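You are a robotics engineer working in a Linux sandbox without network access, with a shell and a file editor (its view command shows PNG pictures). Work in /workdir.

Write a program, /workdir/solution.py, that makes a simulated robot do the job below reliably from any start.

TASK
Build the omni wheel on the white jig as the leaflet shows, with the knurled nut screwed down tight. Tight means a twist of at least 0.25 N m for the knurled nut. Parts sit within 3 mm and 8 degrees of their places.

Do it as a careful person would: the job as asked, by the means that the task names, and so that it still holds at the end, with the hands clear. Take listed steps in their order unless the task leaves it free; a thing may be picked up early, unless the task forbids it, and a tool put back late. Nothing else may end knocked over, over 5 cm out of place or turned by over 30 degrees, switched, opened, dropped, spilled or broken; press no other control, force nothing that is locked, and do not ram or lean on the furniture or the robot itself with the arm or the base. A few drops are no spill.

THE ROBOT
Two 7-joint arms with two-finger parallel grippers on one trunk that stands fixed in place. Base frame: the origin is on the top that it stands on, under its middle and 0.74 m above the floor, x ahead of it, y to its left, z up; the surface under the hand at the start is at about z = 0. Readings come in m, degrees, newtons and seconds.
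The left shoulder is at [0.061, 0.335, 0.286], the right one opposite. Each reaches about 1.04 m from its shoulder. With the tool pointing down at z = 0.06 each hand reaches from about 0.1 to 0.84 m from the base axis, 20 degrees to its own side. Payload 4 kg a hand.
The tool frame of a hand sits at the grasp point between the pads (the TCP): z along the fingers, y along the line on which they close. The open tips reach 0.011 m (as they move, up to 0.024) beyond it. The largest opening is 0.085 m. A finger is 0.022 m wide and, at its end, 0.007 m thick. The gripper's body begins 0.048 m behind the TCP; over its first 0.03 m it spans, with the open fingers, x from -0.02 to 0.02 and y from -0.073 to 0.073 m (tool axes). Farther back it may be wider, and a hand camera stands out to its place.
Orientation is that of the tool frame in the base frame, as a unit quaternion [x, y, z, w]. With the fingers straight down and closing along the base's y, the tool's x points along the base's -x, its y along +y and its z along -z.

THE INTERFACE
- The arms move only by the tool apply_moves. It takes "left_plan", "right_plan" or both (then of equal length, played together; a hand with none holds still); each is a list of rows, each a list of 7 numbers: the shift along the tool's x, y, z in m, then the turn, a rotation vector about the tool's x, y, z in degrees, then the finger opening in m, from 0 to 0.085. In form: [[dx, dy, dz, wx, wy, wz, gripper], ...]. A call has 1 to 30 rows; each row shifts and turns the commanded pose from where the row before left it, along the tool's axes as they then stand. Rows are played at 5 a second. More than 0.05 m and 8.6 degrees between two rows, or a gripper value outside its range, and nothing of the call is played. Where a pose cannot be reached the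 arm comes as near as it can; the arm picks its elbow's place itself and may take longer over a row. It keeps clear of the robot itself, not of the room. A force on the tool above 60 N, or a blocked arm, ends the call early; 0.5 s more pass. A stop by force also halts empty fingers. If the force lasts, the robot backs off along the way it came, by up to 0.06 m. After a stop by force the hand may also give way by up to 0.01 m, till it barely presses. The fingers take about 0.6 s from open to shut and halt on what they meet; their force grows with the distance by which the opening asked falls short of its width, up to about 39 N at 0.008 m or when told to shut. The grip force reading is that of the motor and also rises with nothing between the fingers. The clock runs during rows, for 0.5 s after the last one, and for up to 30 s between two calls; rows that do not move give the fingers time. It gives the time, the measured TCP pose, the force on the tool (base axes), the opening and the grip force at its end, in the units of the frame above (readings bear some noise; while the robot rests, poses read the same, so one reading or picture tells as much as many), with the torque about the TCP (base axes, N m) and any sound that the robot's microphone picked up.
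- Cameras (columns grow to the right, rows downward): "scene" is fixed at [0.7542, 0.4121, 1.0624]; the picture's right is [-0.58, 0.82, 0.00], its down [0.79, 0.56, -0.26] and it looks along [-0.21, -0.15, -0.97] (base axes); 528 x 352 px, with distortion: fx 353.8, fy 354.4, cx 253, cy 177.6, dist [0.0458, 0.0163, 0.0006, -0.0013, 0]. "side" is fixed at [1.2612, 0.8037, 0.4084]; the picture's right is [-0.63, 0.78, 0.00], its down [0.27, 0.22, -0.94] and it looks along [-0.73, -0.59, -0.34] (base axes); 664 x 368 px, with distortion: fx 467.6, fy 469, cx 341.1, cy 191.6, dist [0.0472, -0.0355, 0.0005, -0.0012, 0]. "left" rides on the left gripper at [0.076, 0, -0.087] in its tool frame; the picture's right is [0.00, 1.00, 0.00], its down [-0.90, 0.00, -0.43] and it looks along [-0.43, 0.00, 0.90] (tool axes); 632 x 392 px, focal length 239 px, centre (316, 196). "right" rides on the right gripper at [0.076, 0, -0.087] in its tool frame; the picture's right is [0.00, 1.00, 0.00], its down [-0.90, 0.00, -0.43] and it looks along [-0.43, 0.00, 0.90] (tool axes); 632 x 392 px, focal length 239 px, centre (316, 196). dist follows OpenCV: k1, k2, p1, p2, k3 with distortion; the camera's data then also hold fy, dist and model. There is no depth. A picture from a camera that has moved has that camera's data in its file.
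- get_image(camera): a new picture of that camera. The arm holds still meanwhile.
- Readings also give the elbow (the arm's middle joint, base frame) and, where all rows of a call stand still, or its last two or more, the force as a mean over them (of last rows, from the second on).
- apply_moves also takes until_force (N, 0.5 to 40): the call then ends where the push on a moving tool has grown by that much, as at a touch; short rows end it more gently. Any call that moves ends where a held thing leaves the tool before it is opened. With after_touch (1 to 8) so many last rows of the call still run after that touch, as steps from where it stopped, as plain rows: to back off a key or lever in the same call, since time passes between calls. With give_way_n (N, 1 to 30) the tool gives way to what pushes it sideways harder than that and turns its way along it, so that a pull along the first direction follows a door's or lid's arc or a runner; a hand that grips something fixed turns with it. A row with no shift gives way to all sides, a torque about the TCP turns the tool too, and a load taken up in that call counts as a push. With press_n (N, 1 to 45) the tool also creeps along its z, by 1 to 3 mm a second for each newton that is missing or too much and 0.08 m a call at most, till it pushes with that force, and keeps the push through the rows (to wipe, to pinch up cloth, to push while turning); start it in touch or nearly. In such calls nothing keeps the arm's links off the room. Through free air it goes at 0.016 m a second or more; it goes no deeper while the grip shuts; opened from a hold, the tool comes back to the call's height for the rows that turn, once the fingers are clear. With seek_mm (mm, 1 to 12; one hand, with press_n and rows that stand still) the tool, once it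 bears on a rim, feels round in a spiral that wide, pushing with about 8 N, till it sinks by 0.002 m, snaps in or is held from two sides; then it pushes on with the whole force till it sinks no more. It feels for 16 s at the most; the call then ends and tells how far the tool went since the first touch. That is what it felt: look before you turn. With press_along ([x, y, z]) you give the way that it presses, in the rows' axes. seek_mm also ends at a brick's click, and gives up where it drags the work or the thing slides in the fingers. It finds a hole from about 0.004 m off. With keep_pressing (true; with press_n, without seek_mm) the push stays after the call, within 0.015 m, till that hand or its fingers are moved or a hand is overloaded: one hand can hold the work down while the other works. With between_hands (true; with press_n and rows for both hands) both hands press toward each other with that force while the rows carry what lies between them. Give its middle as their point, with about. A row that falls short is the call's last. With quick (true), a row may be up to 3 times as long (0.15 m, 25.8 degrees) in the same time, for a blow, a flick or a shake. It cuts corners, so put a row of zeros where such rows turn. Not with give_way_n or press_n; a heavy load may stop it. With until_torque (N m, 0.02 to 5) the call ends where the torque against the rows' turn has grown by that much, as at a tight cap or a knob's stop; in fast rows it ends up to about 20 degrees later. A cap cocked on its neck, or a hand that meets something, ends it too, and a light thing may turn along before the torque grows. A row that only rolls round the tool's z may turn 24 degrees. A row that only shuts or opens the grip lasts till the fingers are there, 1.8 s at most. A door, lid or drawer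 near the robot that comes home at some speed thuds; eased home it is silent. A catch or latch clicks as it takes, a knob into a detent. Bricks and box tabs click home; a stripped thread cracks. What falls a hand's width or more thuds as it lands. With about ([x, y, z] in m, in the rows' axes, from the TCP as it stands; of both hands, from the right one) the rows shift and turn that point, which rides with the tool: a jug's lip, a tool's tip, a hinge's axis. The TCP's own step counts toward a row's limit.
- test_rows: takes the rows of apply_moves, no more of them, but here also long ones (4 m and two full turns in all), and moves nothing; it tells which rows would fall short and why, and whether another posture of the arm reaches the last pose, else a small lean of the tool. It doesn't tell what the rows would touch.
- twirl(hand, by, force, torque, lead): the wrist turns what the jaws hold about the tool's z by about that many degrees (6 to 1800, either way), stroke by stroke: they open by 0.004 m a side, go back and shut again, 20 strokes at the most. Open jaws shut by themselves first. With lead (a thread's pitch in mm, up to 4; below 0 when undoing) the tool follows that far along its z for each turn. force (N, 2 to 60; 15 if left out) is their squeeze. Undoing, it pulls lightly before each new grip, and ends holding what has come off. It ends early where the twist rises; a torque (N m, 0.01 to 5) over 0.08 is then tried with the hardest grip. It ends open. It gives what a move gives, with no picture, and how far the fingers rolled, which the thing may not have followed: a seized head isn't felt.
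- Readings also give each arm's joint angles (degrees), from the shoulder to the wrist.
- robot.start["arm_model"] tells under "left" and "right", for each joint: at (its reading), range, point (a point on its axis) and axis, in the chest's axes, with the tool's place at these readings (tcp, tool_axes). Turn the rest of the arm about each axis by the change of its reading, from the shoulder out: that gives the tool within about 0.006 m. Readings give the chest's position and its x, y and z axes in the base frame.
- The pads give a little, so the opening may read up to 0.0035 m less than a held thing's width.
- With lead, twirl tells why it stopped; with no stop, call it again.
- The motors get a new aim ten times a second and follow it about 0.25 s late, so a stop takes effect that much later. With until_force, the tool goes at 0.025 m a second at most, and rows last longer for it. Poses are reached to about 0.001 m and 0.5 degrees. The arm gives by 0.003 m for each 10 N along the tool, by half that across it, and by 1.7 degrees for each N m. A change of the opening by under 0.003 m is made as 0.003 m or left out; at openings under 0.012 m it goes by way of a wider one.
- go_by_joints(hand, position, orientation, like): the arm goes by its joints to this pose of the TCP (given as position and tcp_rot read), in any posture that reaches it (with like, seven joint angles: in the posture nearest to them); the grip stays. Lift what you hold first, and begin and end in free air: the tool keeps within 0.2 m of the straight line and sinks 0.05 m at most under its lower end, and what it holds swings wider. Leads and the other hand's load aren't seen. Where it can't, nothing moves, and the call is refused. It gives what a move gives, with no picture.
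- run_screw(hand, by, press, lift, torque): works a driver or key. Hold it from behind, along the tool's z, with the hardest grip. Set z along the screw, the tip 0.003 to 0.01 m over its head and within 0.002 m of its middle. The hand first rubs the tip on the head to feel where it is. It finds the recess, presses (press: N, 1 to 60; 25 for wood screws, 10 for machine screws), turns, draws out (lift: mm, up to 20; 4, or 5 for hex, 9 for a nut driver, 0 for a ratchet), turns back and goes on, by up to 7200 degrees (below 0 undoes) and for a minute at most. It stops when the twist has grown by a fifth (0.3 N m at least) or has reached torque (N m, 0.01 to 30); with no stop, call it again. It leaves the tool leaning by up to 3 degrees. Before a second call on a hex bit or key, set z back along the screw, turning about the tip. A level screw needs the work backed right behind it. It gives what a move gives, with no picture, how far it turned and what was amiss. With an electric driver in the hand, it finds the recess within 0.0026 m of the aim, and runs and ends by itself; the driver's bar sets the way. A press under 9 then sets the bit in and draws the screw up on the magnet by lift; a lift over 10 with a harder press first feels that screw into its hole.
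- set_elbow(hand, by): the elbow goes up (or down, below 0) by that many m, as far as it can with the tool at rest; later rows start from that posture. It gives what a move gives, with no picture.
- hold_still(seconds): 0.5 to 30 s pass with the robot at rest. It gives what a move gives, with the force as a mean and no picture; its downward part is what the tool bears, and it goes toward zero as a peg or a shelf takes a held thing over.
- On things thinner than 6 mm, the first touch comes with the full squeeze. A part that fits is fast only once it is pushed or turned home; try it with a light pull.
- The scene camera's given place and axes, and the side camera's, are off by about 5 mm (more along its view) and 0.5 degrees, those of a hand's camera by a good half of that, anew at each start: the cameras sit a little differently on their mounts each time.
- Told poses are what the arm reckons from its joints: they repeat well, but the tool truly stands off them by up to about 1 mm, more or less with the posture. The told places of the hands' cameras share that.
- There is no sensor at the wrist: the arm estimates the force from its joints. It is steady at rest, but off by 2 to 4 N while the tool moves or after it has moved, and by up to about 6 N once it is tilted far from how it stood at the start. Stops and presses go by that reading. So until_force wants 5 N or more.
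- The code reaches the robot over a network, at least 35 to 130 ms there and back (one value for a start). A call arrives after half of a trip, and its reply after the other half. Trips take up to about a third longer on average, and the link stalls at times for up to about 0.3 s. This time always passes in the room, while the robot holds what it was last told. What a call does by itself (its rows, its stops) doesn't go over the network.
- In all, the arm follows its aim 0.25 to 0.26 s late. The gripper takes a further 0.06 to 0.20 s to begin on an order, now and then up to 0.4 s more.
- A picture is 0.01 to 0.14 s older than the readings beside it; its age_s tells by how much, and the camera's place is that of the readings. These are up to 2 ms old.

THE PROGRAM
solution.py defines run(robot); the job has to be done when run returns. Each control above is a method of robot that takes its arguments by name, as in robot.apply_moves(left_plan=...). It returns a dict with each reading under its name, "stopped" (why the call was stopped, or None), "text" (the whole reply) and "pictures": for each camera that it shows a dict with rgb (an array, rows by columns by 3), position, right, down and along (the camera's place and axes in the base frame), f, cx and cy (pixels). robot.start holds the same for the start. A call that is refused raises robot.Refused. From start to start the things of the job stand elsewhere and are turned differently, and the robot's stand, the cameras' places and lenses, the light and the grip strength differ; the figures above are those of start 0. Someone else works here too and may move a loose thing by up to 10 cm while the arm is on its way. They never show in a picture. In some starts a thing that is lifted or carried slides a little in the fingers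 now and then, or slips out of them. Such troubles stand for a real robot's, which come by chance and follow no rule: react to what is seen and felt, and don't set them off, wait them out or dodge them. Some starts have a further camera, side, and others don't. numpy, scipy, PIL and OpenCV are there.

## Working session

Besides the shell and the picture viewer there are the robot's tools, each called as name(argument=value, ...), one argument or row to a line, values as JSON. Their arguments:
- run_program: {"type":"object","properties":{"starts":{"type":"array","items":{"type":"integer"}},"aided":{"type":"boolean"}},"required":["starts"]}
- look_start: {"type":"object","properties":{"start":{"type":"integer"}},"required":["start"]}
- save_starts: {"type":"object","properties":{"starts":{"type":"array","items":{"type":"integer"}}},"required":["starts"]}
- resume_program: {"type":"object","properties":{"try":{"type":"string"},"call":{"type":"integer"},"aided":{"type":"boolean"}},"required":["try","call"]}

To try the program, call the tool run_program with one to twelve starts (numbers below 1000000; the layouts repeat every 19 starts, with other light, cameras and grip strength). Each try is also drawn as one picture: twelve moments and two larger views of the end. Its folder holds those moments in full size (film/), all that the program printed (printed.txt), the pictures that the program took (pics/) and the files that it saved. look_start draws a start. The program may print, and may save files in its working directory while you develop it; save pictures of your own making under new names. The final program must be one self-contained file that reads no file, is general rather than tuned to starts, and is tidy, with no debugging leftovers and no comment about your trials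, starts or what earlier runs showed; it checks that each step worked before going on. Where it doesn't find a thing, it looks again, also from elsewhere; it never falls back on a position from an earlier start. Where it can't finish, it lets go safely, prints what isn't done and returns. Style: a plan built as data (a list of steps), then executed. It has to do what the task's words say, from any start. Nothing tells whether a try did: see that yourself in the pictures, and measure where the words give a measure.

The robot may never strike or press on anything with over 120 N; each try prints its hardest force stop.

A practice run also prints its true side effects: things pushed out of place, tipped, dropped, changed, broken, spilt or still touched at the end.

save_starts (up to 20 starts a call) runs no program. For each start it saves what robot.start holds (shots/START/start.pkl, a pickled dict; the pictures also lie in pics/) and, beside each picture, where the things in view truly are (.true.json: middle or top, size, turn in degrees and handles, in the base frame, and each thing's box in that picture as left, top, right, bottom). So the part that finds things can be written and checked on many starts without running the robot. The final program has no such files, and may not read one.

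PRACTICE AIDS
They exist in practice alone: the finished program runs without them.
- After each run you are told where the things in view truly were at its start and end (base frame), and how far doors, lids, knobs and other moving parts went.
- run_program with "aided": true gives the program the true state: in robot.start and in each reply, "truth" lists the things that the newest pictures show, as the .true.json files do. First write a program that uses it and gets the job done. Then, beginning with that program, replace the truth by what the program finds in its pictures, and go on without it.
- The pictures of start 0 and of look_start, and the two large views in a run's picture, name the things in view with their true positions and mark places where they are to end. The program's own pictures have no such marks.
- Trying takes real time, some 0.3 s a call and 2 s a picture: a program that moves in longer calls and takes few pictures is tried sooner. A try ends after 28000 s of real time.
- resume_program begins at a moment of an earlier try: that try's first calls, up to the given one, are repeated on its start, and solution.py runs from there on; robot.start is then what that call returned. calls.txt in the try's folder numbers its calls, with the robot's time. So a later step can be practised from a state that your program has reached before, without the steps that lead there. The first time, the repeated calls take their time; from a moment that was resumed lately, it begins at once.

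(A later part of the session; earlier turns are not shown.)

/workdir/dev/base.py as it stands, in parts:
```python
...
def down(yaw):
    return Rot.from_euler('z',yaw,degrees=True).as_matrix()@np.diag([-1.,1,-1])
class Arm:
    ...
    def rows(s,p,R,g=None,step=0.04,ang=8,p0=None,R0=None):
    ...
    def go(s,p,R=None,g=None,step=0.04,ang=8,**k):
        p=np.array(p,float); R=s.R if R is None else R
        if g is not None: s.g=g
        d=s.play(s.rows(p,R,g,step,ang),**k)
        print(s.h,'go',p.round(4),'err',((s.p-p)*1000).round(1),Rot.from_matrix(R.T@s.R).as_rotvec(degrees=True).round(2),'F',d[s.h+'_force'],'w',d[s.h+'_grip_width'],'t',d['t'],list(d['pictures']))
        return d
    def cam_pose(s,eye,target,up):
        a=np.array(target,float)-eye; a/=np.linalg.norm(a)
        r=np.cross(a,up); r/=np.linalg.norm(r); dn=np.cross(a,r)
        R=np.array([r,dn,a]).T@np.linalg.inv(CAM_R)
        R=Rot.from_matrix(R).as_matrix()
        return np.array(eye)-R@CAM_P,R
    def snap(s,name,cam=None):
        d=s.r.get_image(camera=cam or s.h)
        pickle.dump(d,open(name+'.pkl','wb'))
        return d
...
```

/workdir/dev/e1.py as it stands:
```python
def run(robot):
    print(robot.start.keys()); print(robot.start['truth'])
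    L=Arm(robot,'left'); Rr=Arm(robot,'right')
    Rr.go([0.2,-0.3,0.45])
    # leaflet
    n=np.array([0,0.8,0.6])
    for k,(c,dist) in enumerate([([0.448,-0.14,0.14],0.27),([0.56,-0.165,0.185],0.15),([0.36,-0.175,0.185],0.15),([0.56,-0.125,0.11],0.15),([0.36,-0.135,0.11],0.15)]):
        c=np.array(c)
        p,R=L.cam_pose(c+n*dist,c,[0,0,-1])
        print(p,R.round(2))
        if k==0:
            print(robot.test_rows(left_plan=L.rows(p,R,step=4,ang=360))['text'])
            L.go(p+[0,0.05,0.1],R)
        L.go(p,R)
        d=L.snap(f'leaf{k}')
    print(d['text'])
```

View /workdir/shots/0/pics/000_side.png

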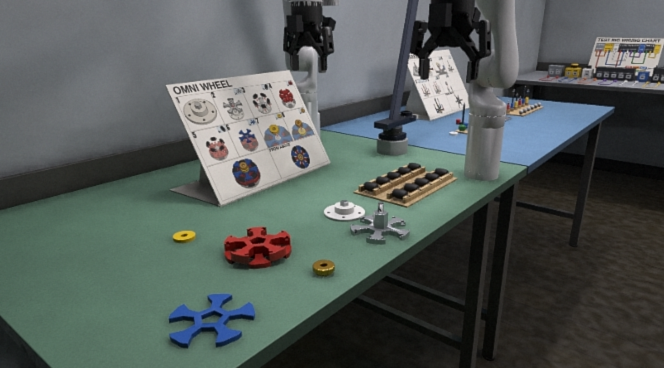

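```bash
cd /workdir && sed -i 's/,0.15)/,0.18)/g' dev/e1.py && cat dev/base.py dev/e1.py > solution.py
```

```text
(no output)
```

run_program(
  starts=[0],
  aided=true,
)

```text
start 0: the program ran to its end; ended at 18 s after 13 calls; force stops 0; side effects: none; picture: runs/002_start0/film.png
truly, at the start (base frame, m): hub plate middle [0.53, 0.317, 0.031], turned -10.0 degrees; middle plate middle [0.75, 0.193, 0.013], turned 87.0 degrees; cover plate middle [0.936, 0.301, 0.004], turned 5.0 degrees; thrust washer middle [0.801, 0.033, 0.004], turned -161.0 degrees; wheel roller middle [0.365, 0.259, 0.018], turned 180.0 degrees; wheel roller middle [0.312, 0.259, 0.018], turned 180.0 degrees; wheel roller middle [0.261, 0.259, 0.018], turned 180.0 degrees; wheel roller middle [0.208, 0.259, 0.018], turned 180.0 degrees; wheel roller middle [0.156, 0.259, 0.018], turned 180.0 degrees; wheel roller middle [0.365, 0.175, 0.018], turned 180.0 degrees; wheel roller middle [0.312, 0.175, 0.018], turned 180.0 degrees; wheel roller middle [0.261, 0.175, 0.018], turned 180.0 degrees; wheel roller middle [0.208, 0.175, 0.018], turned 180.0 degrees; wheel roller middle [0.156, 0.175, 0.018], turned 180.0 degrees; knurled nut middle [0.729, 0.335, 0.007], turned -150.0 degrees; leaflet middle [0.448, -0.153, 0.133], turned -177.0 degrees
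truly, at the end (base frame, m): hub plate middle [0.53, 0.317, 0.031], turned -10.0 degrees; middle plate middle [0.75, 0.193, 0.013], turned 87.0 degrees; cover plate middle [0.936, 0.301, 0.004], turned 5.0 degrees; thrust washer middle [0.801, 0.033, 0.004], turned -161.0 degrees; wheel roller middle [0.365, 0.259, 0.018], turned 180.0 degrees; wheel roller middle [0.312, 0.259, 0.018], turned 180.0 degrees; wheel roller middle [0.261, 0.259, 0.018], turned 180.0 degrees; wheel roller middle [0.208, 0.259, 0.018], turned 180.0 degrees; wheel roller middle [0.156, 0.259, 0.018], turned 180.0 degrees; wheel roller middle [0.365, 0.175, 0.018], turned 180.0 degrees; wheel roller middle [0.312, 0.175, 0.018], turned 180.0 degrees; wheel roller middle [0.261, 0.175, 0.018], turned 180.0 degrees; wheel roller middle [0.208, 0.175, 0.018], turned 180.0 degrees; wheel roller middle [0.156, 0.175, 0.018], turned 180.0 degrees; knurled nut middle [0.729, 0.335, 0.007], turned -150.0 degrees; leaflet middle [0.448, -0.153, 0.133], turned -177.0 degrees
0, 'tilt': 90, 'foot_top_z': [0.005, 0.032]}, {'name': 'wheel roller', 'centre': [0.365, 0.175, 0.018], 'size': [0.024, 0.024, 0.047], 'yaw': 180.0, 'tilt': 90, 'foot_top_z': [0.005, 0.032]}, {'name': 'wheel roller', 'centre': [0.312, 0.175, 0.018], 'size': [0.024, 0.024, 0.047], 'yaw': 180.0, 'tilt': 90, 'foot_top_z': [0.005, 0.032]}, {'name': 'wheel roller', 'centre': [0.261, 0.175, 0.018], 'size': [0.024, 0.024, 0.047], 'yaw': 180.0, 'tilt': 90, 'foot_top_z': [0.005, 0.032]}, {'name': 'wheel roller', 'centre': [0.208, 0.175, 0.018], 'size': [0.024, 0.024, 0.047], 'yaw': 180.0, 'tilt': 90, 'foot_top_z': [0.005, 0.032]}, {'name': 'wheel roller', 'centre': [0.156, 0.175, 0.018], 'size': [0.024, 0.024, 0.047], 'yaw': 180.0, 'tilt':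 90, 'foot_top_z': [0.005, 0.032]}, {'name': 'knurled nut', 'centre': [0.729, 0.335, 0.007], 'size': [0.038, 0.038, 0.014], 'yaw': -150.0, 'tilt': 0, 'foot_top_z': [0.0, 0.014]}, {'name': 'leaflet', 'centre': [0.448, -0.153, 0.133], 'size': [0.42, 0.193, 0.265], 'yaw': -177.0, 'tilt': 0, 'foot_top_z': [0.0, 0.265]}]
STOP stopped in row 9 (right hand): the arm was blocked (upper arm on something outside); the commanded pose is now the measured one
right go [ 0.2  -0.3   0.45] err [ 51.7  97.8 -46.4] [0.11 0.   0.  ] F [0.2, -0.7, 0.4] w 0.0853 t 3.0 []
[ 0.448      -0.03165118  0.26009269] [[ 0.    1.    0.  ]
 [ 0.89  0.   -0.46]
 [-0.46  0.   -0.89]]
every row is in reach
left go [0.448  0.0183 0.3601] err [-0.1  0.1  0.2] [ 0.02 -0.23  0.08] F [-1.0, 0.2, -0.7] w 0.0853 t 6.8 []
left go [ 0.448  -0.0317  0.2601] err [-0.2  0.9 -0.4] [-0.04  0.26 -0.16] F [0.1, 1.5, 0.0] w 0.0853 t 8.1 []
[ 0.56       -0.12865118  0.25109269] [[-0.    1.    0.  ]
 [ 0.89  0.   -0.46]
 [-0.46  0.   -0.89]]
left go [ 0.56   -0.1287  0.2511] err [-0.2 -0.6  1. ] [-0.06  0.01  0.1 ] F [-0.5, 0.4, 0.4] w 0.0853 t 10.2 []
[ 0.36       -0.13865118  0.25109269] [[-0.    1.    0.  ]
 [ 0.89  0.   -0.46]
 [-0.46  0.   -0.89]]
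left go [ 0.36   -0.1387  0.2511] err [0.1 0.3 0. ] [0.1  0.01 0.06] F [-0.6, 0.7, -0.2] w 0.0853 t 12.8 []
[ 0.56       -0.08865118  0.17609269] [[ 0.    1.   -0.  ]
 [ 0.89 -0.   -0.46]
 [-0.46  0.   -0.89]]
left go [ 0.56   -0.0887  0.1761] err [-0.5 -0.6  0.6] [0.1  0.01 0.06] F [0.6, 0.9, 0.5] w 0.0853 t 15.4 []
[ 0.36       -0.09865118  0.17609269] [[ 0.    1.   -0.  ]
 [ 0.89 -0.   -0.46]
 [-0.46  0.   -0.89]]
left go [ 0.36   -0.0987  0.1761] err [ 0.8 -0.4 -1.4] [-0.   -0.05 -0.  ] F [-0.3, 0.8, 0.2] w 0.0853 t 17.7 []
taken
```

```bash
cd /workdir; ls runs/002_start0 runs/002_start0/*/; cat runs/002_start0/calls.txt; head -c 1500 runs/002_start0/printed.txt; ls . 
```

```text
runs/002_start0:
calls.txt
film
film.png
leaf0.pkl
leaf1.pkl
leaf2.pkl
leaf3.pkl
leaf4.pkl
pics
printed.txt
solution.py

runs/002_start0/film/:
00_0s.png
01_0s.png
02_7s.png
03_7s.png
04_7s.png
05_7s.png
06_13s.png
07_13s.png
08_13s.png
09_13s.png
10_18s.png
11_18s.png

runs/002_start0/pics/:
000_left.json
000_left.png
000_right.json
000_right.png
000_scene.json
000_scene.png
000_side.json
000_side.png
006_left.json
006_left.png
008_left.json
008_left.png
011_left.json
011_left.png
013_left.json
013_left.png
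015_left.json
015_left.png
1 3.0 s apply_moves
2 3.1 s test_rows
3 6.8 s apply_moves
4 8.1 s apply_moves
5 8.1 s get_image
6 10.2 s apply_moves
7 10.3 s get_image
8 12.8 s apply_moves
9 12.8 s get_image
10 15.4 s apply_moves
11 15.4 s get_image
12 17.7 s apply_moves
13 17.8 s get_image
dict_keys(['stopped', 'text', 't', 'left_position', 'left_tcp_rot', 'left_force', 'left_wrist_torque', 'left_grip_width', 'left_grip_force', 'left_joint angles', 'left_elbow', 'right_position', 'right_tcp_rot', 'right_force', 'right_wrist_torque', 'right_grip_width', 'right_grip_force', 'right_joint angles', 'right_elbow', 'chest position', 'chest axes', 'truth', 'pictures', 'arm_model'])
[{'name': 'hub plate', 'centre': [0.53, 0.317, 0.031], 'size': [0.118, 0.122, 0.062], 'yaw': -10.0, 'tilt': 0, 'foot_top_z': [0.0, 0.063]}, {'name': 'middle plate', 'centre': [0.75, 0.193, 0.013], 'size': [0.121, 0.122, 0.025], 'yaw': 87.0, 'tilt': 0, 'foot_top_z': [0.0, 0.025]}, {'name': 'cover plate', 'centre': [0.936, 0.301, 0.004], 'size': [0.118, 0.122, 0.008], 'yaw': 5.0, 'tilt': 0, 'foot_top_z': [0.0, 0.008]}, {'name': 'thrust washer', 'centre': [0.801, 0.033, 0.004], 'size': [0.042, 0.042, 0.008], 'yaw': -161.0, 'tilt': 0, 'foot_top_z': [0.0, 0.008]}, {'name': 'wheel roller', 'centre': [0.365, 0.259, 0.018], 'size': [0.024, 0.024, 0.047], 'yaw': 180.0, 'tilt': 90, 'foot_top_z': [0.005, 0.032]}, {'name': 'wheel roller', 'centre': [0.312, 0.259, 0.018], 'size': [0.024, 0.024, 0.047], 'yaw': 180.0, 'tilt': 90, 'foot_top_z': [0.005, 0.032]}, {'name': 'wheel roller', 'centre': [0.261, 0.259, 0.018], 'size': [0.024, 0.024, 0.047], 'yaw': 180.0, 'tilt': 90, 'foot_top_z': [0.005, 0.032]}, {'name': 'wheel roller', 'centre': [0.208, 0.259, 0.018], 'size': [0.024, 0.024, 0.047], 'yaw': 180.0, 'dev
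m_scene.png
pics
runs
shots
solution.py
start0
t.png
```

View /workdir/runs/002_start0/film.png

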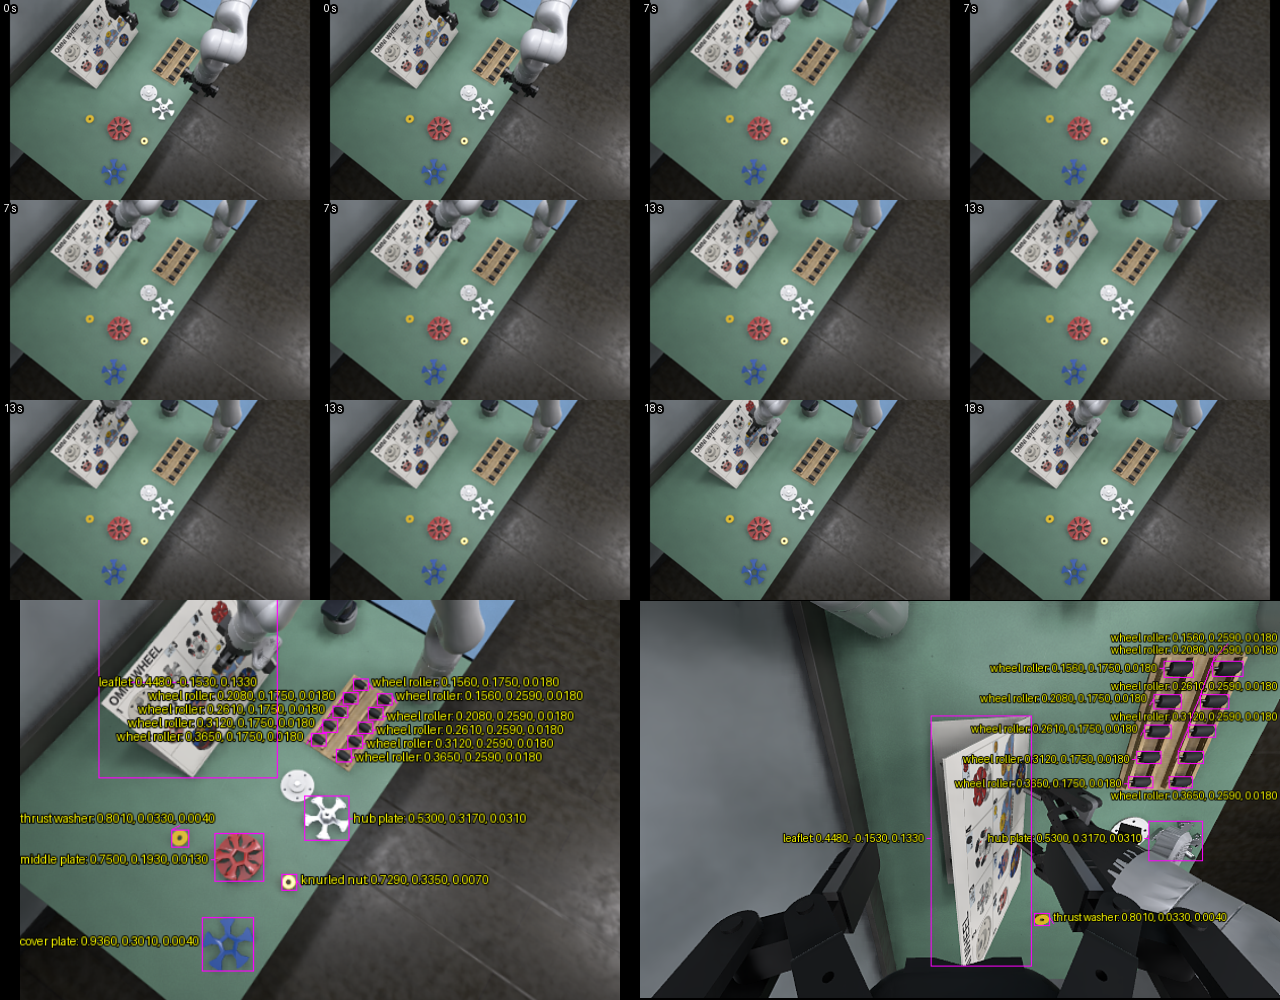

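```bash
cd /workdir; python3 - <<'EOF'
from PIL import Image
P='runs/002_start0/pics/'
Image.open(P+'006_left.png').rotate(180).resize((1896,1176),Image.LANCZOS).save('t0.png')
W=Image.new('RGB',(2000,1500))
for k,n in enumerate(['008','011','013','015']):
    im=Image.open(P+n+'_left.png').rotate(180).crop((66,17,566,392)).resize((1000,750),Image.LANCZOS)
    W.paste(im,((k%2)*1000,(k//2)*750))
W.save('t1.png')
EOF
```

```text
(no output)
```

View /workdir/t0.png

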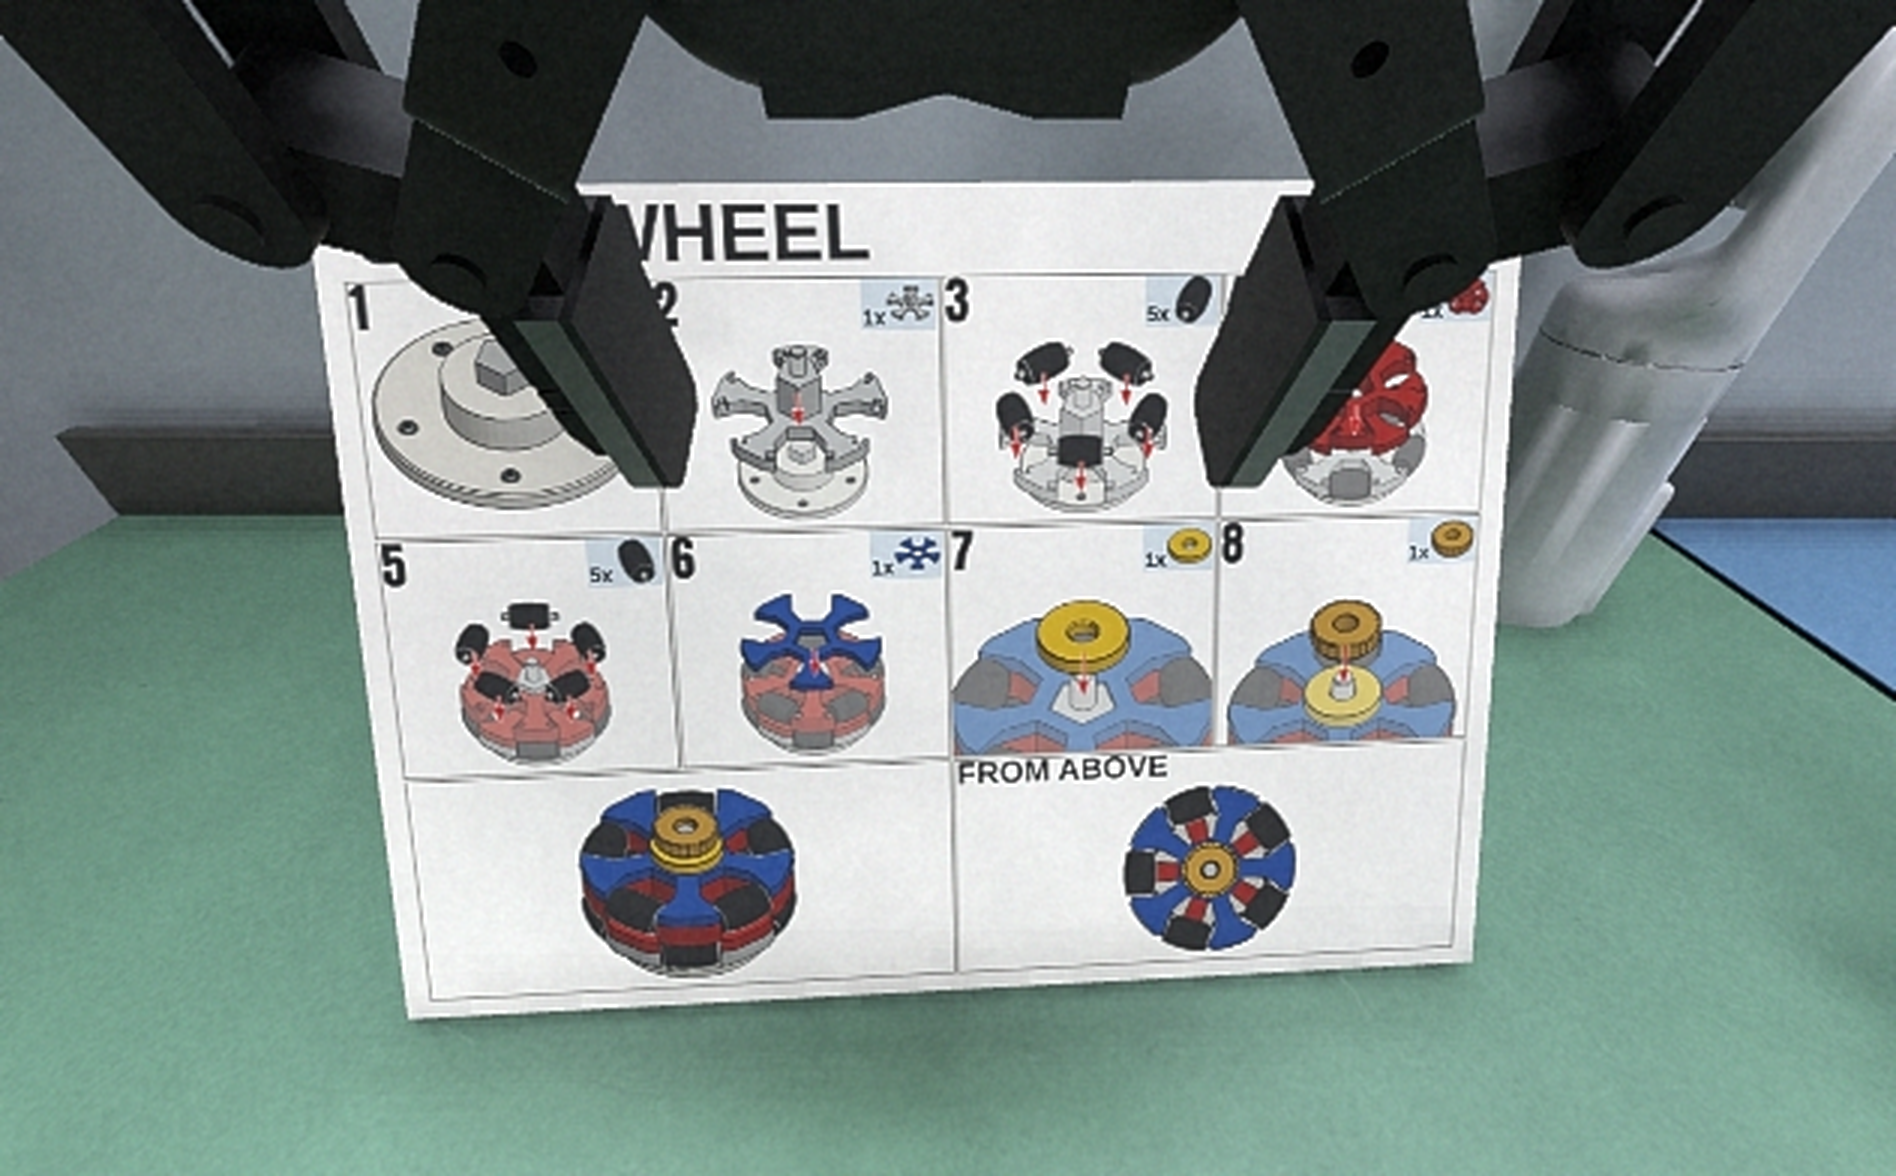

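View /workdir/t1.png

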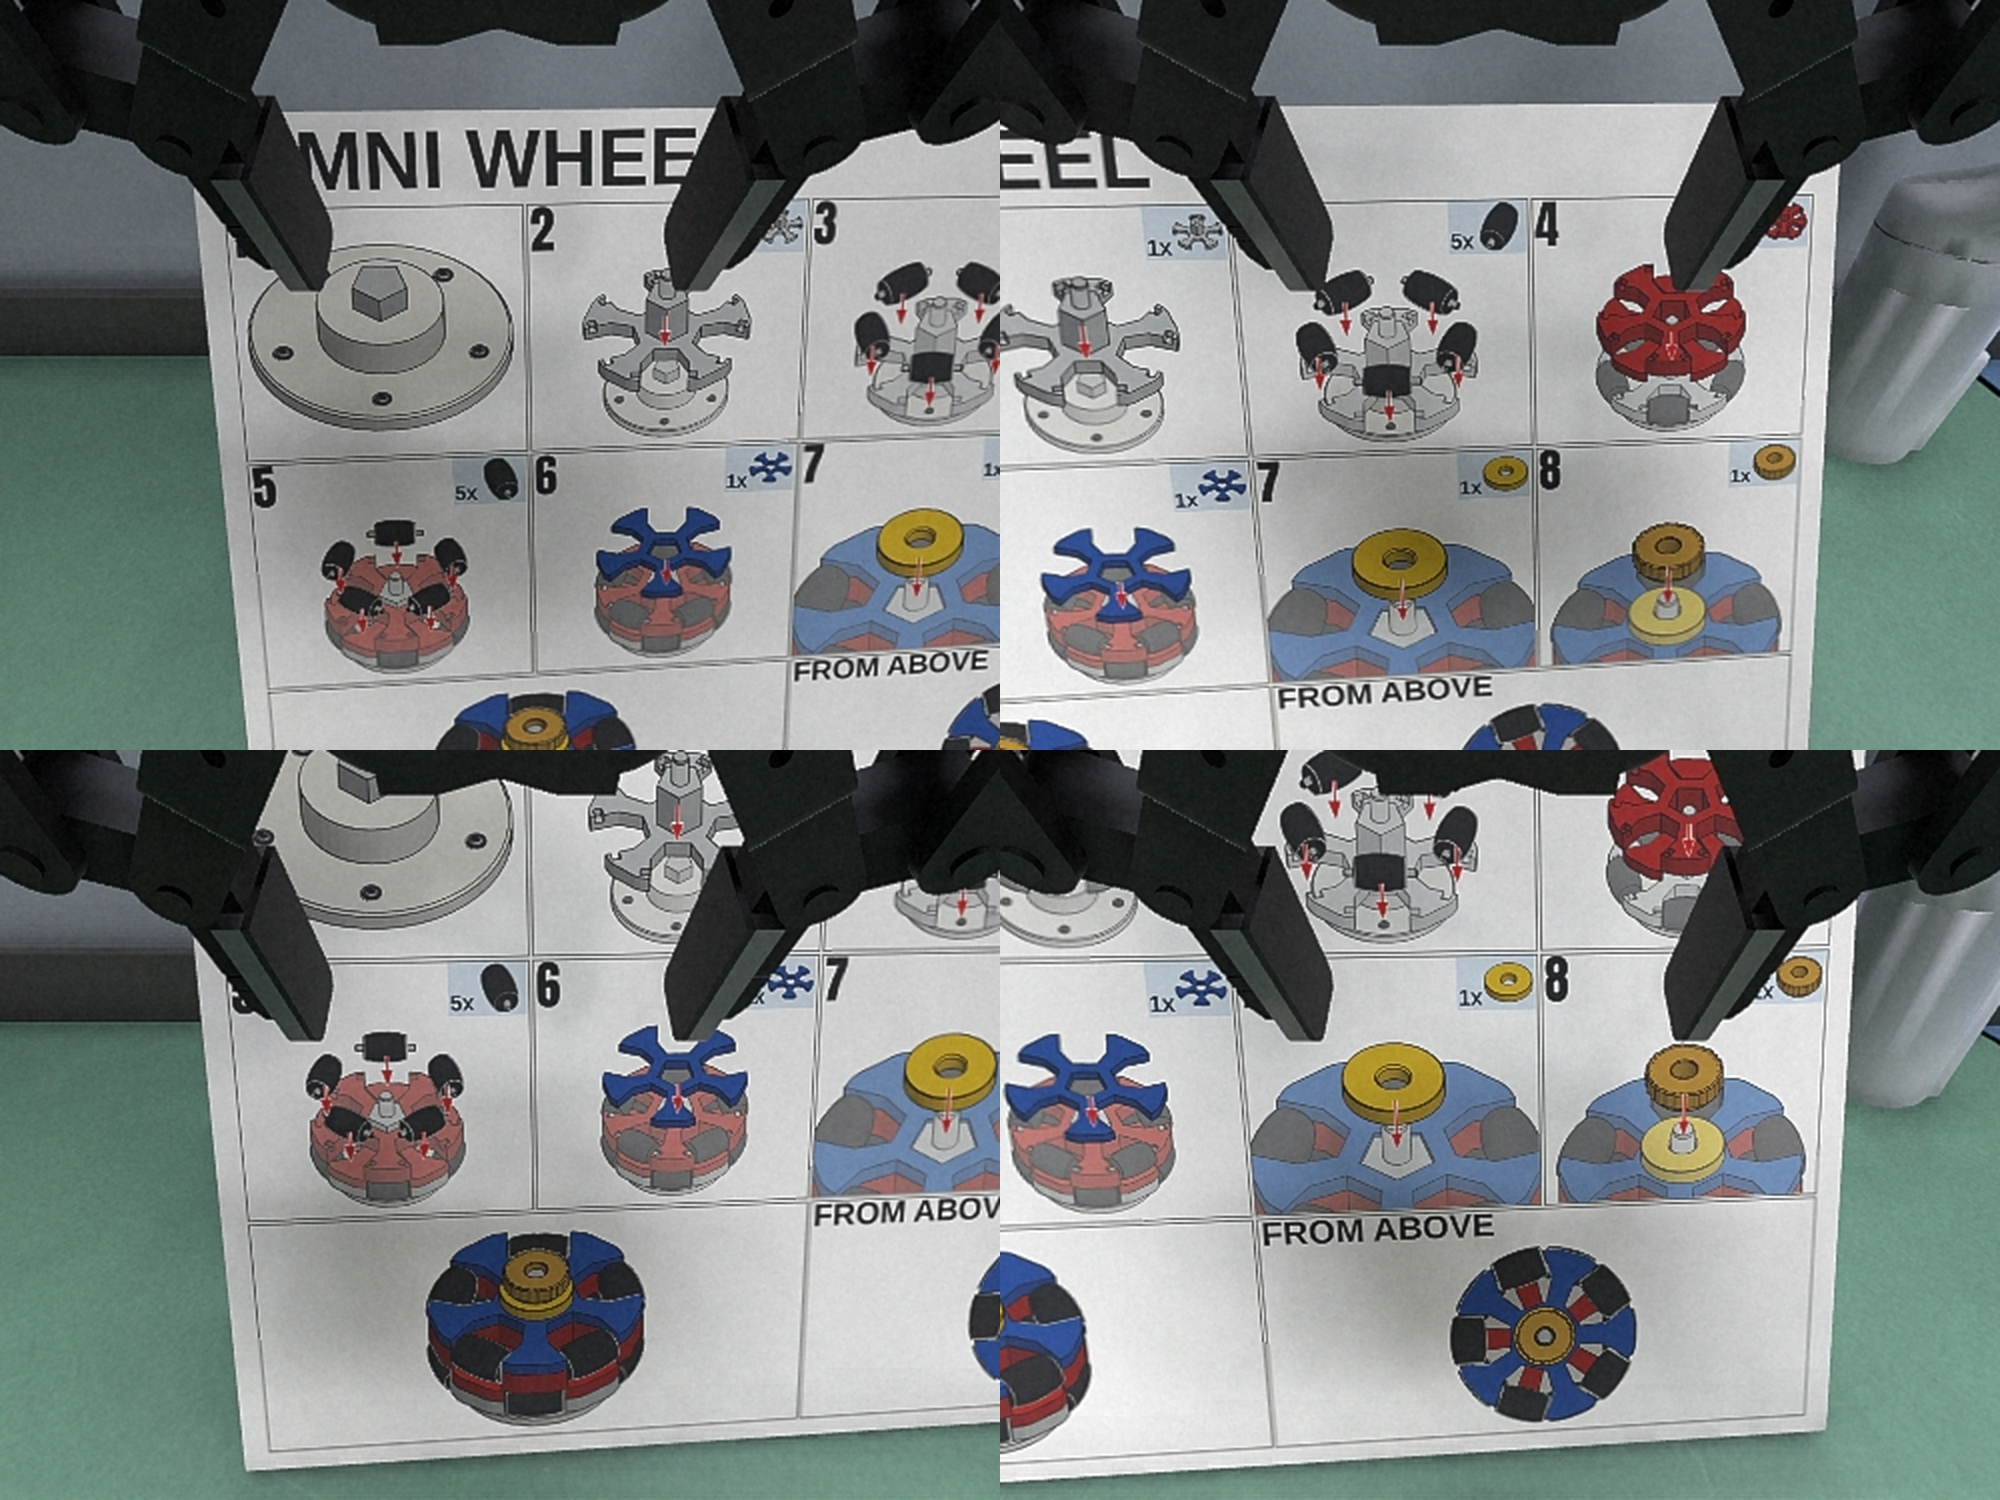

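```bash
cd /workdir; python3 - <<'EOF'
import pickle
d=pickle.load(open('runs/002_start0/leaf0.pkl','rb'))
for k,v in d.items():
    if k not in('pictures','truth'): print(k,v)
print({a:b for a,b in d['pictures']['left'].items() if a!='rgb'})
import numpy as np
from scipy.spatial.transform import Rotation as Rot
for i in range(19):
    d=pickle.load(open(f'shots/{i}/start.pkl','rb'))
    o=[]
    for h in ['left','right']:
        c=d['pictures'][h]; R=Rot.from_quat(d[h+'_tcp_rot']).as_matrix(); p=np.array(d[h+'_position'])
        o.append((R.T@(c['position']-p)*1000).round(1)); o.append((R.T@c['along']).round(3)); o.append(c['f'])
    print(i,*o,c['rgb'].shape, c.get('dist'))
    print('     ',d['left_joint angles'],d['right_joint angles'],d['left_elbow'],d['right_elbow'],d['left_tcp_rot'],d['right_tcp_rot'])
EOF
cat > dev/e2.py <<'EOF'
def run(robot):
    L=Arm(robot,'left'); Rr=Arm(robot,'right')
    Rr.go([0.376,-0.17,0.42]); print(Rr.d['right_elbow'])
    def view(name,c,az,el,dist):
        c=np.array(c); a=np.array([np.cos(np.radians(az))*np.cos(np.radians(el)),np.sin(np.radians(az))*np.cos(np.radians(el)),-np.sin(np.radians(el))])
        up=-np.array([np.cos(np.radians(az)),np.sin(np.radians(az)),0])*np.sin(np.radians(el))-np.array([0,0,1])*np.cos(np.radians(el))
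        p,R=L.cam_pose(c-a*dist,c,up)
        t=robot.test_rows(left_plan=L.rows(p,R,step=4,ang=360))['text']
        if 'every row' not in t: print(name,t); return
        L.go(p,R); L.snap(name)
    L.go([0.5,0.25,0.2])
    view('jig0',[0.505,0.215,0.01],0,90,0.15)
    view('jig1',[0.505,0.215,0.01],0,50,0.16)
    view('jig2',[0.505,0.215,0.01],60,50,0.16)
    view('hub0',[0.53,0.317,0.02],0,90,0.16)
    view('hub1',[0.53,0.317,0.02],0,50,0.17)
    view('hub2',[0.53,0.317,0.02],-60,55,0.17)
    L.go([0.5,0.25,0.2],down(0))
    view('tray0',[0.34,0.217,0.02],0,90,0.16)
    view('tray1',[0.34,0.217,0.02],0,50,0.17)
    view('tray2',[0.34,0.217,0.02],-90,50,0.17)
    L.go([0.5,0.25,0.2],down(0))
    view('mid0',[0.75,0.193,0.02],0,90,0.15)
    view('mid1',[0.75,0.193,0.02],0,50,0.16)
    view('nut0',[0.729,0.335,0.01],0,90,0.14)
    view('nut1',[0.729,0.335,0.01],0,45,0.15)
    L.go(L.p+[0,0,0.08])
    view('wash0',[0.801,0.033,0.01],-20,70,0.15)
    view('wash1',[0.801,0.033,0.01],-20,45,0.15)
    L.go(L.p+[0,0,0.08])
    view('cov0',[0.936,0.301,0.01],0,65,0.16)
    view('cov1',[0.936,0.301,0.01],0,45,0.16)
EOF
cat dev/base.py dev/e2.py > solution.py
```

```text
stopped None
text taken
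taken 
{'position': array([0.4478, 0.0773, 0.3019]), 'right': array([1.e+00, 7.e-04, 1.e-04]), 'down': array([ 3.000e-04, -6.041e-01,  7.969e-01]), 'along': array([ 7.000e-04, -7.969e-01, -6.041e-01]), 'f': 239.3, 'cx': 316.0, 'cy': 196.0, 'age_s': 0.033}
0 [ 76.1   0.5 -86.8] [-0.431 -0.     0.902] 239.3 [ 77.8   1.7 -88.2] [-0.431 -0.     0.902] 239.3 (392, 632, 3) None
      [13.0, 13.6, 30.3, 91.7, -7.0, 76.5, -161.8] [42.7, 19.8, -3.1, 84.3, 1.1, 75.9, 134.2] [0.161, 0.3129, 0.6939] [0.1679, -0.237, 0.6821] [0.0, 1.0, 0.001, 0.001] [0.0, 1.0, 0.0, 0.0]
1 [ 76.1   0.2 -86.8] [-0.43   0.001  0.903] 239.3 [ 78.5   1.1 -88. ] [-0.43   0.001  0.903] 239.3 (392, 632, 3) None
      [14.4, 12.4, 32.7, 91.1, -6.9, 78.5, -160.9] [49.9, 21.8, 3.5, 74.6, -1.3, 83.5, 133.5] [0.1529, 0.3131, 0.696] [0.165, -0.2141, 0.6762] [0.0, 1.0, -0.001, 0.0] [0.0, 1.0, 0.0, 0.0]
2 [ 76.2  -0.2 -86.6] [-0.429 -0.002  0.903] 239.3 [ 73.7   0.2 -88.3] [-0.429 -0.     0.903] 239.3 (392, 632, 3) None
      [3.6, 36.0, 48.1, 76.3, -26.5, 79.0, -136.2] [47.1, 22.8, 0.0, 82.5, 0.0, 74.7, 132.8] [0.311, 0.3209, 0.623] [0.1748, -0.2139, 0.674] [0.0, 1.0, 0.0, 0.0] [0.001, 1.0, 0.0, 0.0]
3 [ 76.   -0.2 -86.6] [-0.43   0.     0.903] 239.3 [ 74.8   1.4 -88. ] [-0.43  -0.001  0.903] 239.3 (392, 632, 3) None
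      [51.8, 19.8, 8.7, 73.8, -2.9, 86.6, 136.6] [26.7, 17.5, 60.5, 94.7, -15.7, 76.8, -143.7] [0.1529, 0.22, 0.6811] [0.1821, -0.278, 0.6849] [0.0, 1.0, 0.0, 0.0] [0.0, 1.0, 0.0, 0.001]
4 [ 76.6   0.3 -86.4] [-0.431  0.001  0.903] 239.3 [ 77.2  -1.5 -87.7] [-0.43   0.001  0.903] 239.3 (392, 632, 3) None
      [0.9, 18.2, 30.6, 87.2, -9.3, 77.2, -149.5] [48.1, 21.7, 1.2, 75.5, -0.4, 82.9, 133.1] [0.195, 0.3339, 0.684] [0.1679, -0.2179, 0.677] [0.0, 1.0, 0.0, -0.001] [0.0, 1.0, -0.001, -0.001]
5 [ 76.3  -0.6 -86.5] [-0.429  0.002  0.903] 239.3 [ 74.7   0.9 -87.8] [-0.429  0.001  0.903] 239.3 (392, 632, 3) None
      [18.5, 13.7, 50.9, 97.1, -11.2, 74.5, -145.4] [48.2, 24.5, -0.3, 81.3, 0.2, 74.3, 131.4] [0.1621, 0.304, 0.693] [0.1799, -0.204, 0.6689] [0.0, 1.0, -0.002, 0.0] [0.0, 1.0, -0.001, 0.0]
6 [ 75.7   0.1 -86.8] [-0.428 -0.001  0.904] 239.3 [ 76.1   1.6 -87.9] [-0.43  -0.     0.903] 239.3 (392, 632, 3) None
      [-7.9, 29.8, 34.1, 77.8, -16.6, 77.2, -137.9] [52.2, 25.6, 3.6, 77.1, -1.6, 77.4, 131.4] [0.2689, 0.365, 0.649] [0.1759, -0.19, 0.6651] [0.0, 1.0, 0.001, 0.001] [0.0, 1.0, 0.0, -0.001]
7 [ 76.1  -0.3 -86.8] [-0.43  -0.001  0.903] 239.3 [ 74.5  -0.8 -88. ] [-0.43  -0.001  0.903] 239.3 (392, 632, 3) None
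      [46.4, 25.1, -3.1, 83.0, 1.4, 71.9, 130.3] [28.7, 23.8, 59.5, 96.3, -21.5, 72.5, -144.6] [0.1871, 0.2051, 0.667] [0.218, -0.2529, 0.669] [0.0, 1.0, 0.0, 0.0] [-0.001, 1.0, 0.001, -0.001]
8 [ 75.7  -0.4 -86.8] [-0.427  0.001  0.904] 239.3 [ 74.8   1.5 -88.2] [-0.428  0.001  0.904] 239.3 (392, 632, 3) None
      [16.7, 26.7, 52.8, 76.8, -21.0, 86.5, -145.8] [44.4, 19.9, -1.5, 79.5, 0.5, 80.7, 133.9] [0.2479, 0.282, 0.6591] [0.166, -0.234, 0.682] [0.0, 1.0, 0.0, 0.001] [0.002, 1.0, 0.0, 0.0]
9 [ 76.4   0.3 -86.6] [-0.43  -0.002  0.903] 239.3 [ 77.8  -1.4 -87.9] [-0.43  -0.     0.903] 239.3 (392, 632, 3) None
      [-14.9, 26.6, 26.8, 80.2, -12.0, 76.0, -137.8] [41.6, 19.1, -3.0, 87.7, 1.0, 73.2, 135.3] [0.2429, 0.385, 0.6611] [0.1659, -0.2432, 0.684] [0.0, 1.0, 0.0, 0.0] [0.0, 1.0, 0.0, 0.0]
10 [ 76.2   0.3 -86.7] [-0.43   0.001  0.903] 239.3 [ 77.4   1.2 -88.1] [-0.43   0.     0.903] 239.3 (392, 632, 3) None
      [13.4, 14.8, 42.3, 98.5, -10.5, 70.7, -148.7] [23.6, 28.7, -18.9, 81.9, 9.5, 71.0, 136.6] [0.17, 0.3111, 0.6921] [0.246, -0.2551, 0.6559] [0.0, 1.0, 0.0, 0.0] [0.001, 1.0, 0.0, 0.0]
11 [ 76.   -0.2 -86.5] [-0.43   0.     0.903] 239.3 [ 75.4   2.3 -88.2] [-0.431  0.001  0.902] 239.3 (392, 632, 3) None
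      [10.2, 12.7, 35.9, 89.1, -7.5, 80.6, -153.8] [48.6, 25.8, -0.4, 83.1, 0.2, 71.1, 130.9] [0.156, 0.319, 0.696] [0.1852, -0.1961, 0.665] [0.0, 1.0, 0.0, 0.0] [0.0, 1.0, 0.0, 0.0]
12 [ 76.5   0.3 -86.6] [-0.43  -0.001  0.903] 239.3 [ 77.5  -1.2 -87.9] [-0.429 -0.002  0.903] 239.3 (392, 632, 3) None
      [63.4, 15.7, 89.6, 103.4, -16.0, 77.1, -150.0] [32.6, 29.7, -8.1, 78.5, 4.2, 71.9, 139.1] [0.1239, 0.228, 0.6891] [0.238, -0.2229, 0.6519] [0.002, 1.0, 0.001, -0.001] [-0.001, 1.0, 0.001, 0.001]
13 [ 77.    0.  -86.7] [-0.431  0.     0.902] 239.3 [ 76.3  -2.  -88.1] [-0.43   0.     0.903] 239.3 (392, 632, 3) None
      [7.8, 10.9, 39.9, 99.7, -7.3, 72.1, -146.1] [49.6, 22.9, 1.6, 70.0, -0.7, 87.1, 131.9] [0.144, 0.325, 0.6979] [0.17, -0.2089, 0.6731] [0.0, 1.0, 0.0, 0.0] [0.0, 1.0, 0.0, 0.0]
14 [ 77.1   0.  -86.7] [-0.431 -0.001  0.902] 239.3 [ 76.2  -2.6 -88.5] [-0.43  -0.002  0.903] 239.3 (392, 632, 3) None
      [8.1, 10.6, 40.8, 99.7, -7.2, 72.3, -145.5] [50.4, 24.1, 1.2, 66.9, -0.5, 88.9, 130.7] [0.1421, 0.3249, 0.6989] [0.1742, -0.2009, 0.67] [0.0, 1.0, 0.0, 0.0] [0.0, 1.0, 0.001, 0.001]
15 [ 75.7   0.4 -86.8] [-0.431  0.002  0.902] 239.3 [ 77.4   1.9 -88. ] [-0.431  0.     0.902] 239.3 (392, 632, 3) None
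      [63.7, 21.3, 98.8, 104.6, -21.5, 79.6, -140.3] [50.7, 22.4, 4.6, 77.8, -1.8, 79.8, 133.9] [0.142, 0.1929, 0.6759] [0.1659, -0.209, 0.6749] [-0.001, 1.0, -0.001, 0.001] [0.0, 1.0, 0.001, 0.0]
16 [ 76.4   0.4 -86.6] [-0.429 -0.001  0.903] 239.3 [ 78.8  -0.1 -88.8] [-0.429 -0.001  0.903] 239.3 (392, 632, 3) None
      [-27.3, 21.5, 17.8, 75.3, -6.5, 84.2, -135.5] [52.2, 26.6, 1.9, 73.8, -0.9, 79.6, 129.6] [0.1958, 0.4069, 0.6761] [0.18, -0.184, 0.6619] [-0.001, 1.0, 0.0, 0.0] [0.001, 1.0, 0.001, 0.0]
17 [ 76.5   0.2 -86.7] [-0.431  0.     0.902] 239.3 [ 76.3  -2.1 -88.5] [-0.432  0.     0.902] 239.3 (392, 632, 3) None
      [12.4, 26.7, 44.0, 87.0, -19.0, 74.0, -146.2] [48.2, 25.2, -0.3, 84.4, 0.1, 70.4, 131.7] [0.25, 0.295, 0.6601] [0.183, -0.2, 0.6669] [0.0, 1.0, 0.0, 0.0] [-0.002, 1.0, 0.0, 0.0]
18 [ 76.    0.3 -87.1] [-0.429 -0.001  0.903] 239.3 [ 77.2   2.2 -88.4] [-0.429 -0.001  0.903] 239.3 (392, 632, 3) None
      [14.4, 29.6, 47.3, 82.0, -21.8, 77.9, -146.3] [41.8, 18.6, -3.2, 84.1, 1.0, 77.4, 134.9] [0.267, 0.285, 0.6501] [0.1629, -0.2449, 0.6851] [0.0, 1.0, 0.0, 0.0] [0.0, 1.0, 0.0, 0.0]
```

run_program(
  starts=[0],
)

```text
start 0: the program ran to its end; ended at 33 s after 45 calls; force stops 0; side effects: none; picture: runs/003_start0/film.png
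truly, at the start (base frame, m): hub plate middle [0.53, 0.317, 0.031], turned -10.0 degrees; middle plate middle [0.75, 0.193, 0.013], turned 87.0 degrees; cover plate middle [0.936, 0.301, 0.004], turned 5.0 degrees; thrust washer middle [0.801, 0.033, 0.004], turned -161.0 degrees; wheel roller middle [0.365, 0.259, 0.018], turned 180.0 degrees; wheel roller middle [0.312, 0.259, 0.018], turned 180.0 degrees; wheel roller middle [0.261, 0.259, 0.018], turned 180.0 degrees; wheel roller middle [0.208, 0.259, 0.018], turned 180.0 degrees; wheel roller middle [0.156, 0.259, 0.018], turned 180.0 degrees; wheel roller middle [0.365, 0.175, 0.018], turned 180.0 degrees; wheel roller middle [0.312, 0.175, 0.018], turned 180.0 degrees; wheel roller middle [0.261, 0.175, 0.018], turned 180.0 degrees; wheel roller middle [0.208, 0.175, 0.018], turned 180.0 degrees; wheel roller middle [0.156, 0.175, 0.018], turned 180.0 degrees; knurled nut middle [0.729, 0.335, 0.007], turned -150.0 degrees; leaflet middle [0.448, -0.153, 0.133], turned -177.0 degrees
truly, at the end (base frame, m): hub plate middle [0.539, 0.355, 0.031], turned -9.0 degrees; middle plate middle [0.75, 0.193, 0.013], turned 87.0 degrees; cover plate middle [0.936, 0.301, 0.004], turned 5.0 degrees; thrust washer middle [0.801, 0.033, 0.004], turned -161.0 degrees; wheel roller middle [0.365, 0.259, 0.018], turned 180.0 degrees; wheel roller middle [0.312, 0.259, 0.018], turned 180.0 degrees; wheel roller middle [0.261, 0.259, 0.018], turned 180.0 degrees; wheel roller middle [0.208, 0.259, 0.018], turned 180.0 degrees; wheel roller middle [0.156, 0.259, 0.018], turned 180.0 degrees; wheel roller middle [0.365, 0.175, 0.018], turned 180.0 degrees; wheel roller middle [0.312, 0.175, 0.018], turned 180.0 degrees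; wheel roller middle [0.261, 0.175, 0.018], turned 180.0 degrees; wheel roller middle [0.208, 0.175, 0.018], turned 180.0 degrees; wheel roller middle [0.156, 0.175, 0.018], turned 180.0 degrees; knurled nut middle [0.729, 0.335, 0.007], turned -150.0 degrees; leaflet middle [0.448, -0.153, 0.133], turned -177.0 degrees
0.0 degrees; another posture of the arm reaches the last pose)
left go [0.5611 0.317  0.0687] err [ 0.5 -0.6  0.8] [-0.2  -0.13 -0.16] F [-1.1, -0.7, -0.4] w 0.0853 t 8.6 []
left go [0.516 0.317 0.085] err [-0.1  0.5 -0.4] [0.  0.1 0. ] F [0.8, 0.1, -0.1] w 0.0853 t 10.3 []
left go [0.5259 0.3241 0.0859] err [-0.2 -0.3  0.4] [-0.06 -0.05 -0.02] F [-0.9, 0.3, -1.3] w 0.0853 t 12.6 []
left go [0.5  0.25 0.2 ] err [-0.1 -0.7  0.3] [-0.34 -0.11  0.  ] F [-0.4, 0.1, -0.1] w 0.0853 t 14.8 []
left go [0.3711 0.217  0.0687] err [-0.2 -0.7  0.3] [0.09 0.11 0.14] F [-0.9, 0.5, 0.8] w 0.0853 t 16.5 []
left go [0.326 0.217 0.085] err [ 1.9 -0.1 -0.7] [ 0.08  2.06 -0.24] F [0.1, 0.7, 0.2] w 0.0853 t 18.4 []
left go [0.34  0.231 0.085] err [ 0.7 -0.2 -0.4] [ 0.27 -0.08  0.21] F [-0.8, 0.1, -0.4] w 0.0853 t 22.0 []
left go [0.5  0.25 0.2 ] err [-0.6  0.9  1. ] [-0.11 -0.11 -0.46] F [-1.5, -0.9, -0.8] w 0.0853 t 25.1 []
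mid0 left hand would fall short: row 1 (row 1: joint 7 at its end (1 is at the shoulder); short by 0.122 m and 9.0 degrees; no clear posture reaches the last pose from here)
left go [0.7425 0.193  0.0773] err [ 0.8 -0.3 -0.3] [ 0.11  0.32 -0.01] F [0.2, 1.5, -0.5] w 0.0853 t 27.1 []
nut0 left hand would fall short: row 1 (row 1: joint 7 at its end (1 is at the shoulder); short by 0.076 m and 20.0 degrees; no clear posture reaches the last pose from here; it does with the tool turned by [0.0, -30.0, 0.0] degrees about the base axes)
left go [0.7236 0.335  0.0594] err [-1.2 -0.6  0.4] [ 0.04 -0.46  0.23] F [-0.1, 0.0, 0.2] w 0.0853 t 28.6 []
left go [0.7224 0.3344 0.1398] err [ 0.2  0.6 -0.4] [-0.23  0.11  0.04] F [-0.2, 0.6, 0.2] w 0.0853 t 29.9 []
wash0 left hand would fall short: row 1 (row 1: joint 7 at its end (1 is at the shoulder); short by 0.127 m and 12.0 degrees; no clear posture reaches the last pose from here)
left go [0.7959 0.0349 0.0594] err [1.2 0.  0.5] [ 0.08  0.15 -0.15] F [-0.4, 1.3, -0.4] w 0.0853 t 32.1 []
left go [0.7971 0.0349 0.1399] err [ 0.  -0.2  0.9] [ 0.16 -0.26 -0.14] F [-0.3, 0.4, -0.7] w 0.0853 t 33.2 []
cov0 left hand would fall short: row 1 (row 1: joint 7 at its end (1 is at the shoulder); short by 0.246 m and 22.0 degrees; no clear posture reaches the last pose from here)
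cov1 left hand would fall short: row 1 (row 1: joint 7 at its end (1 is at the shoulder); short by 0.087 m and 6.0 degrees; no clear posture reaches the last pose from here; it does with the tool turned by [20.0, -21.0, 7.0] degrees about the base axes)
```

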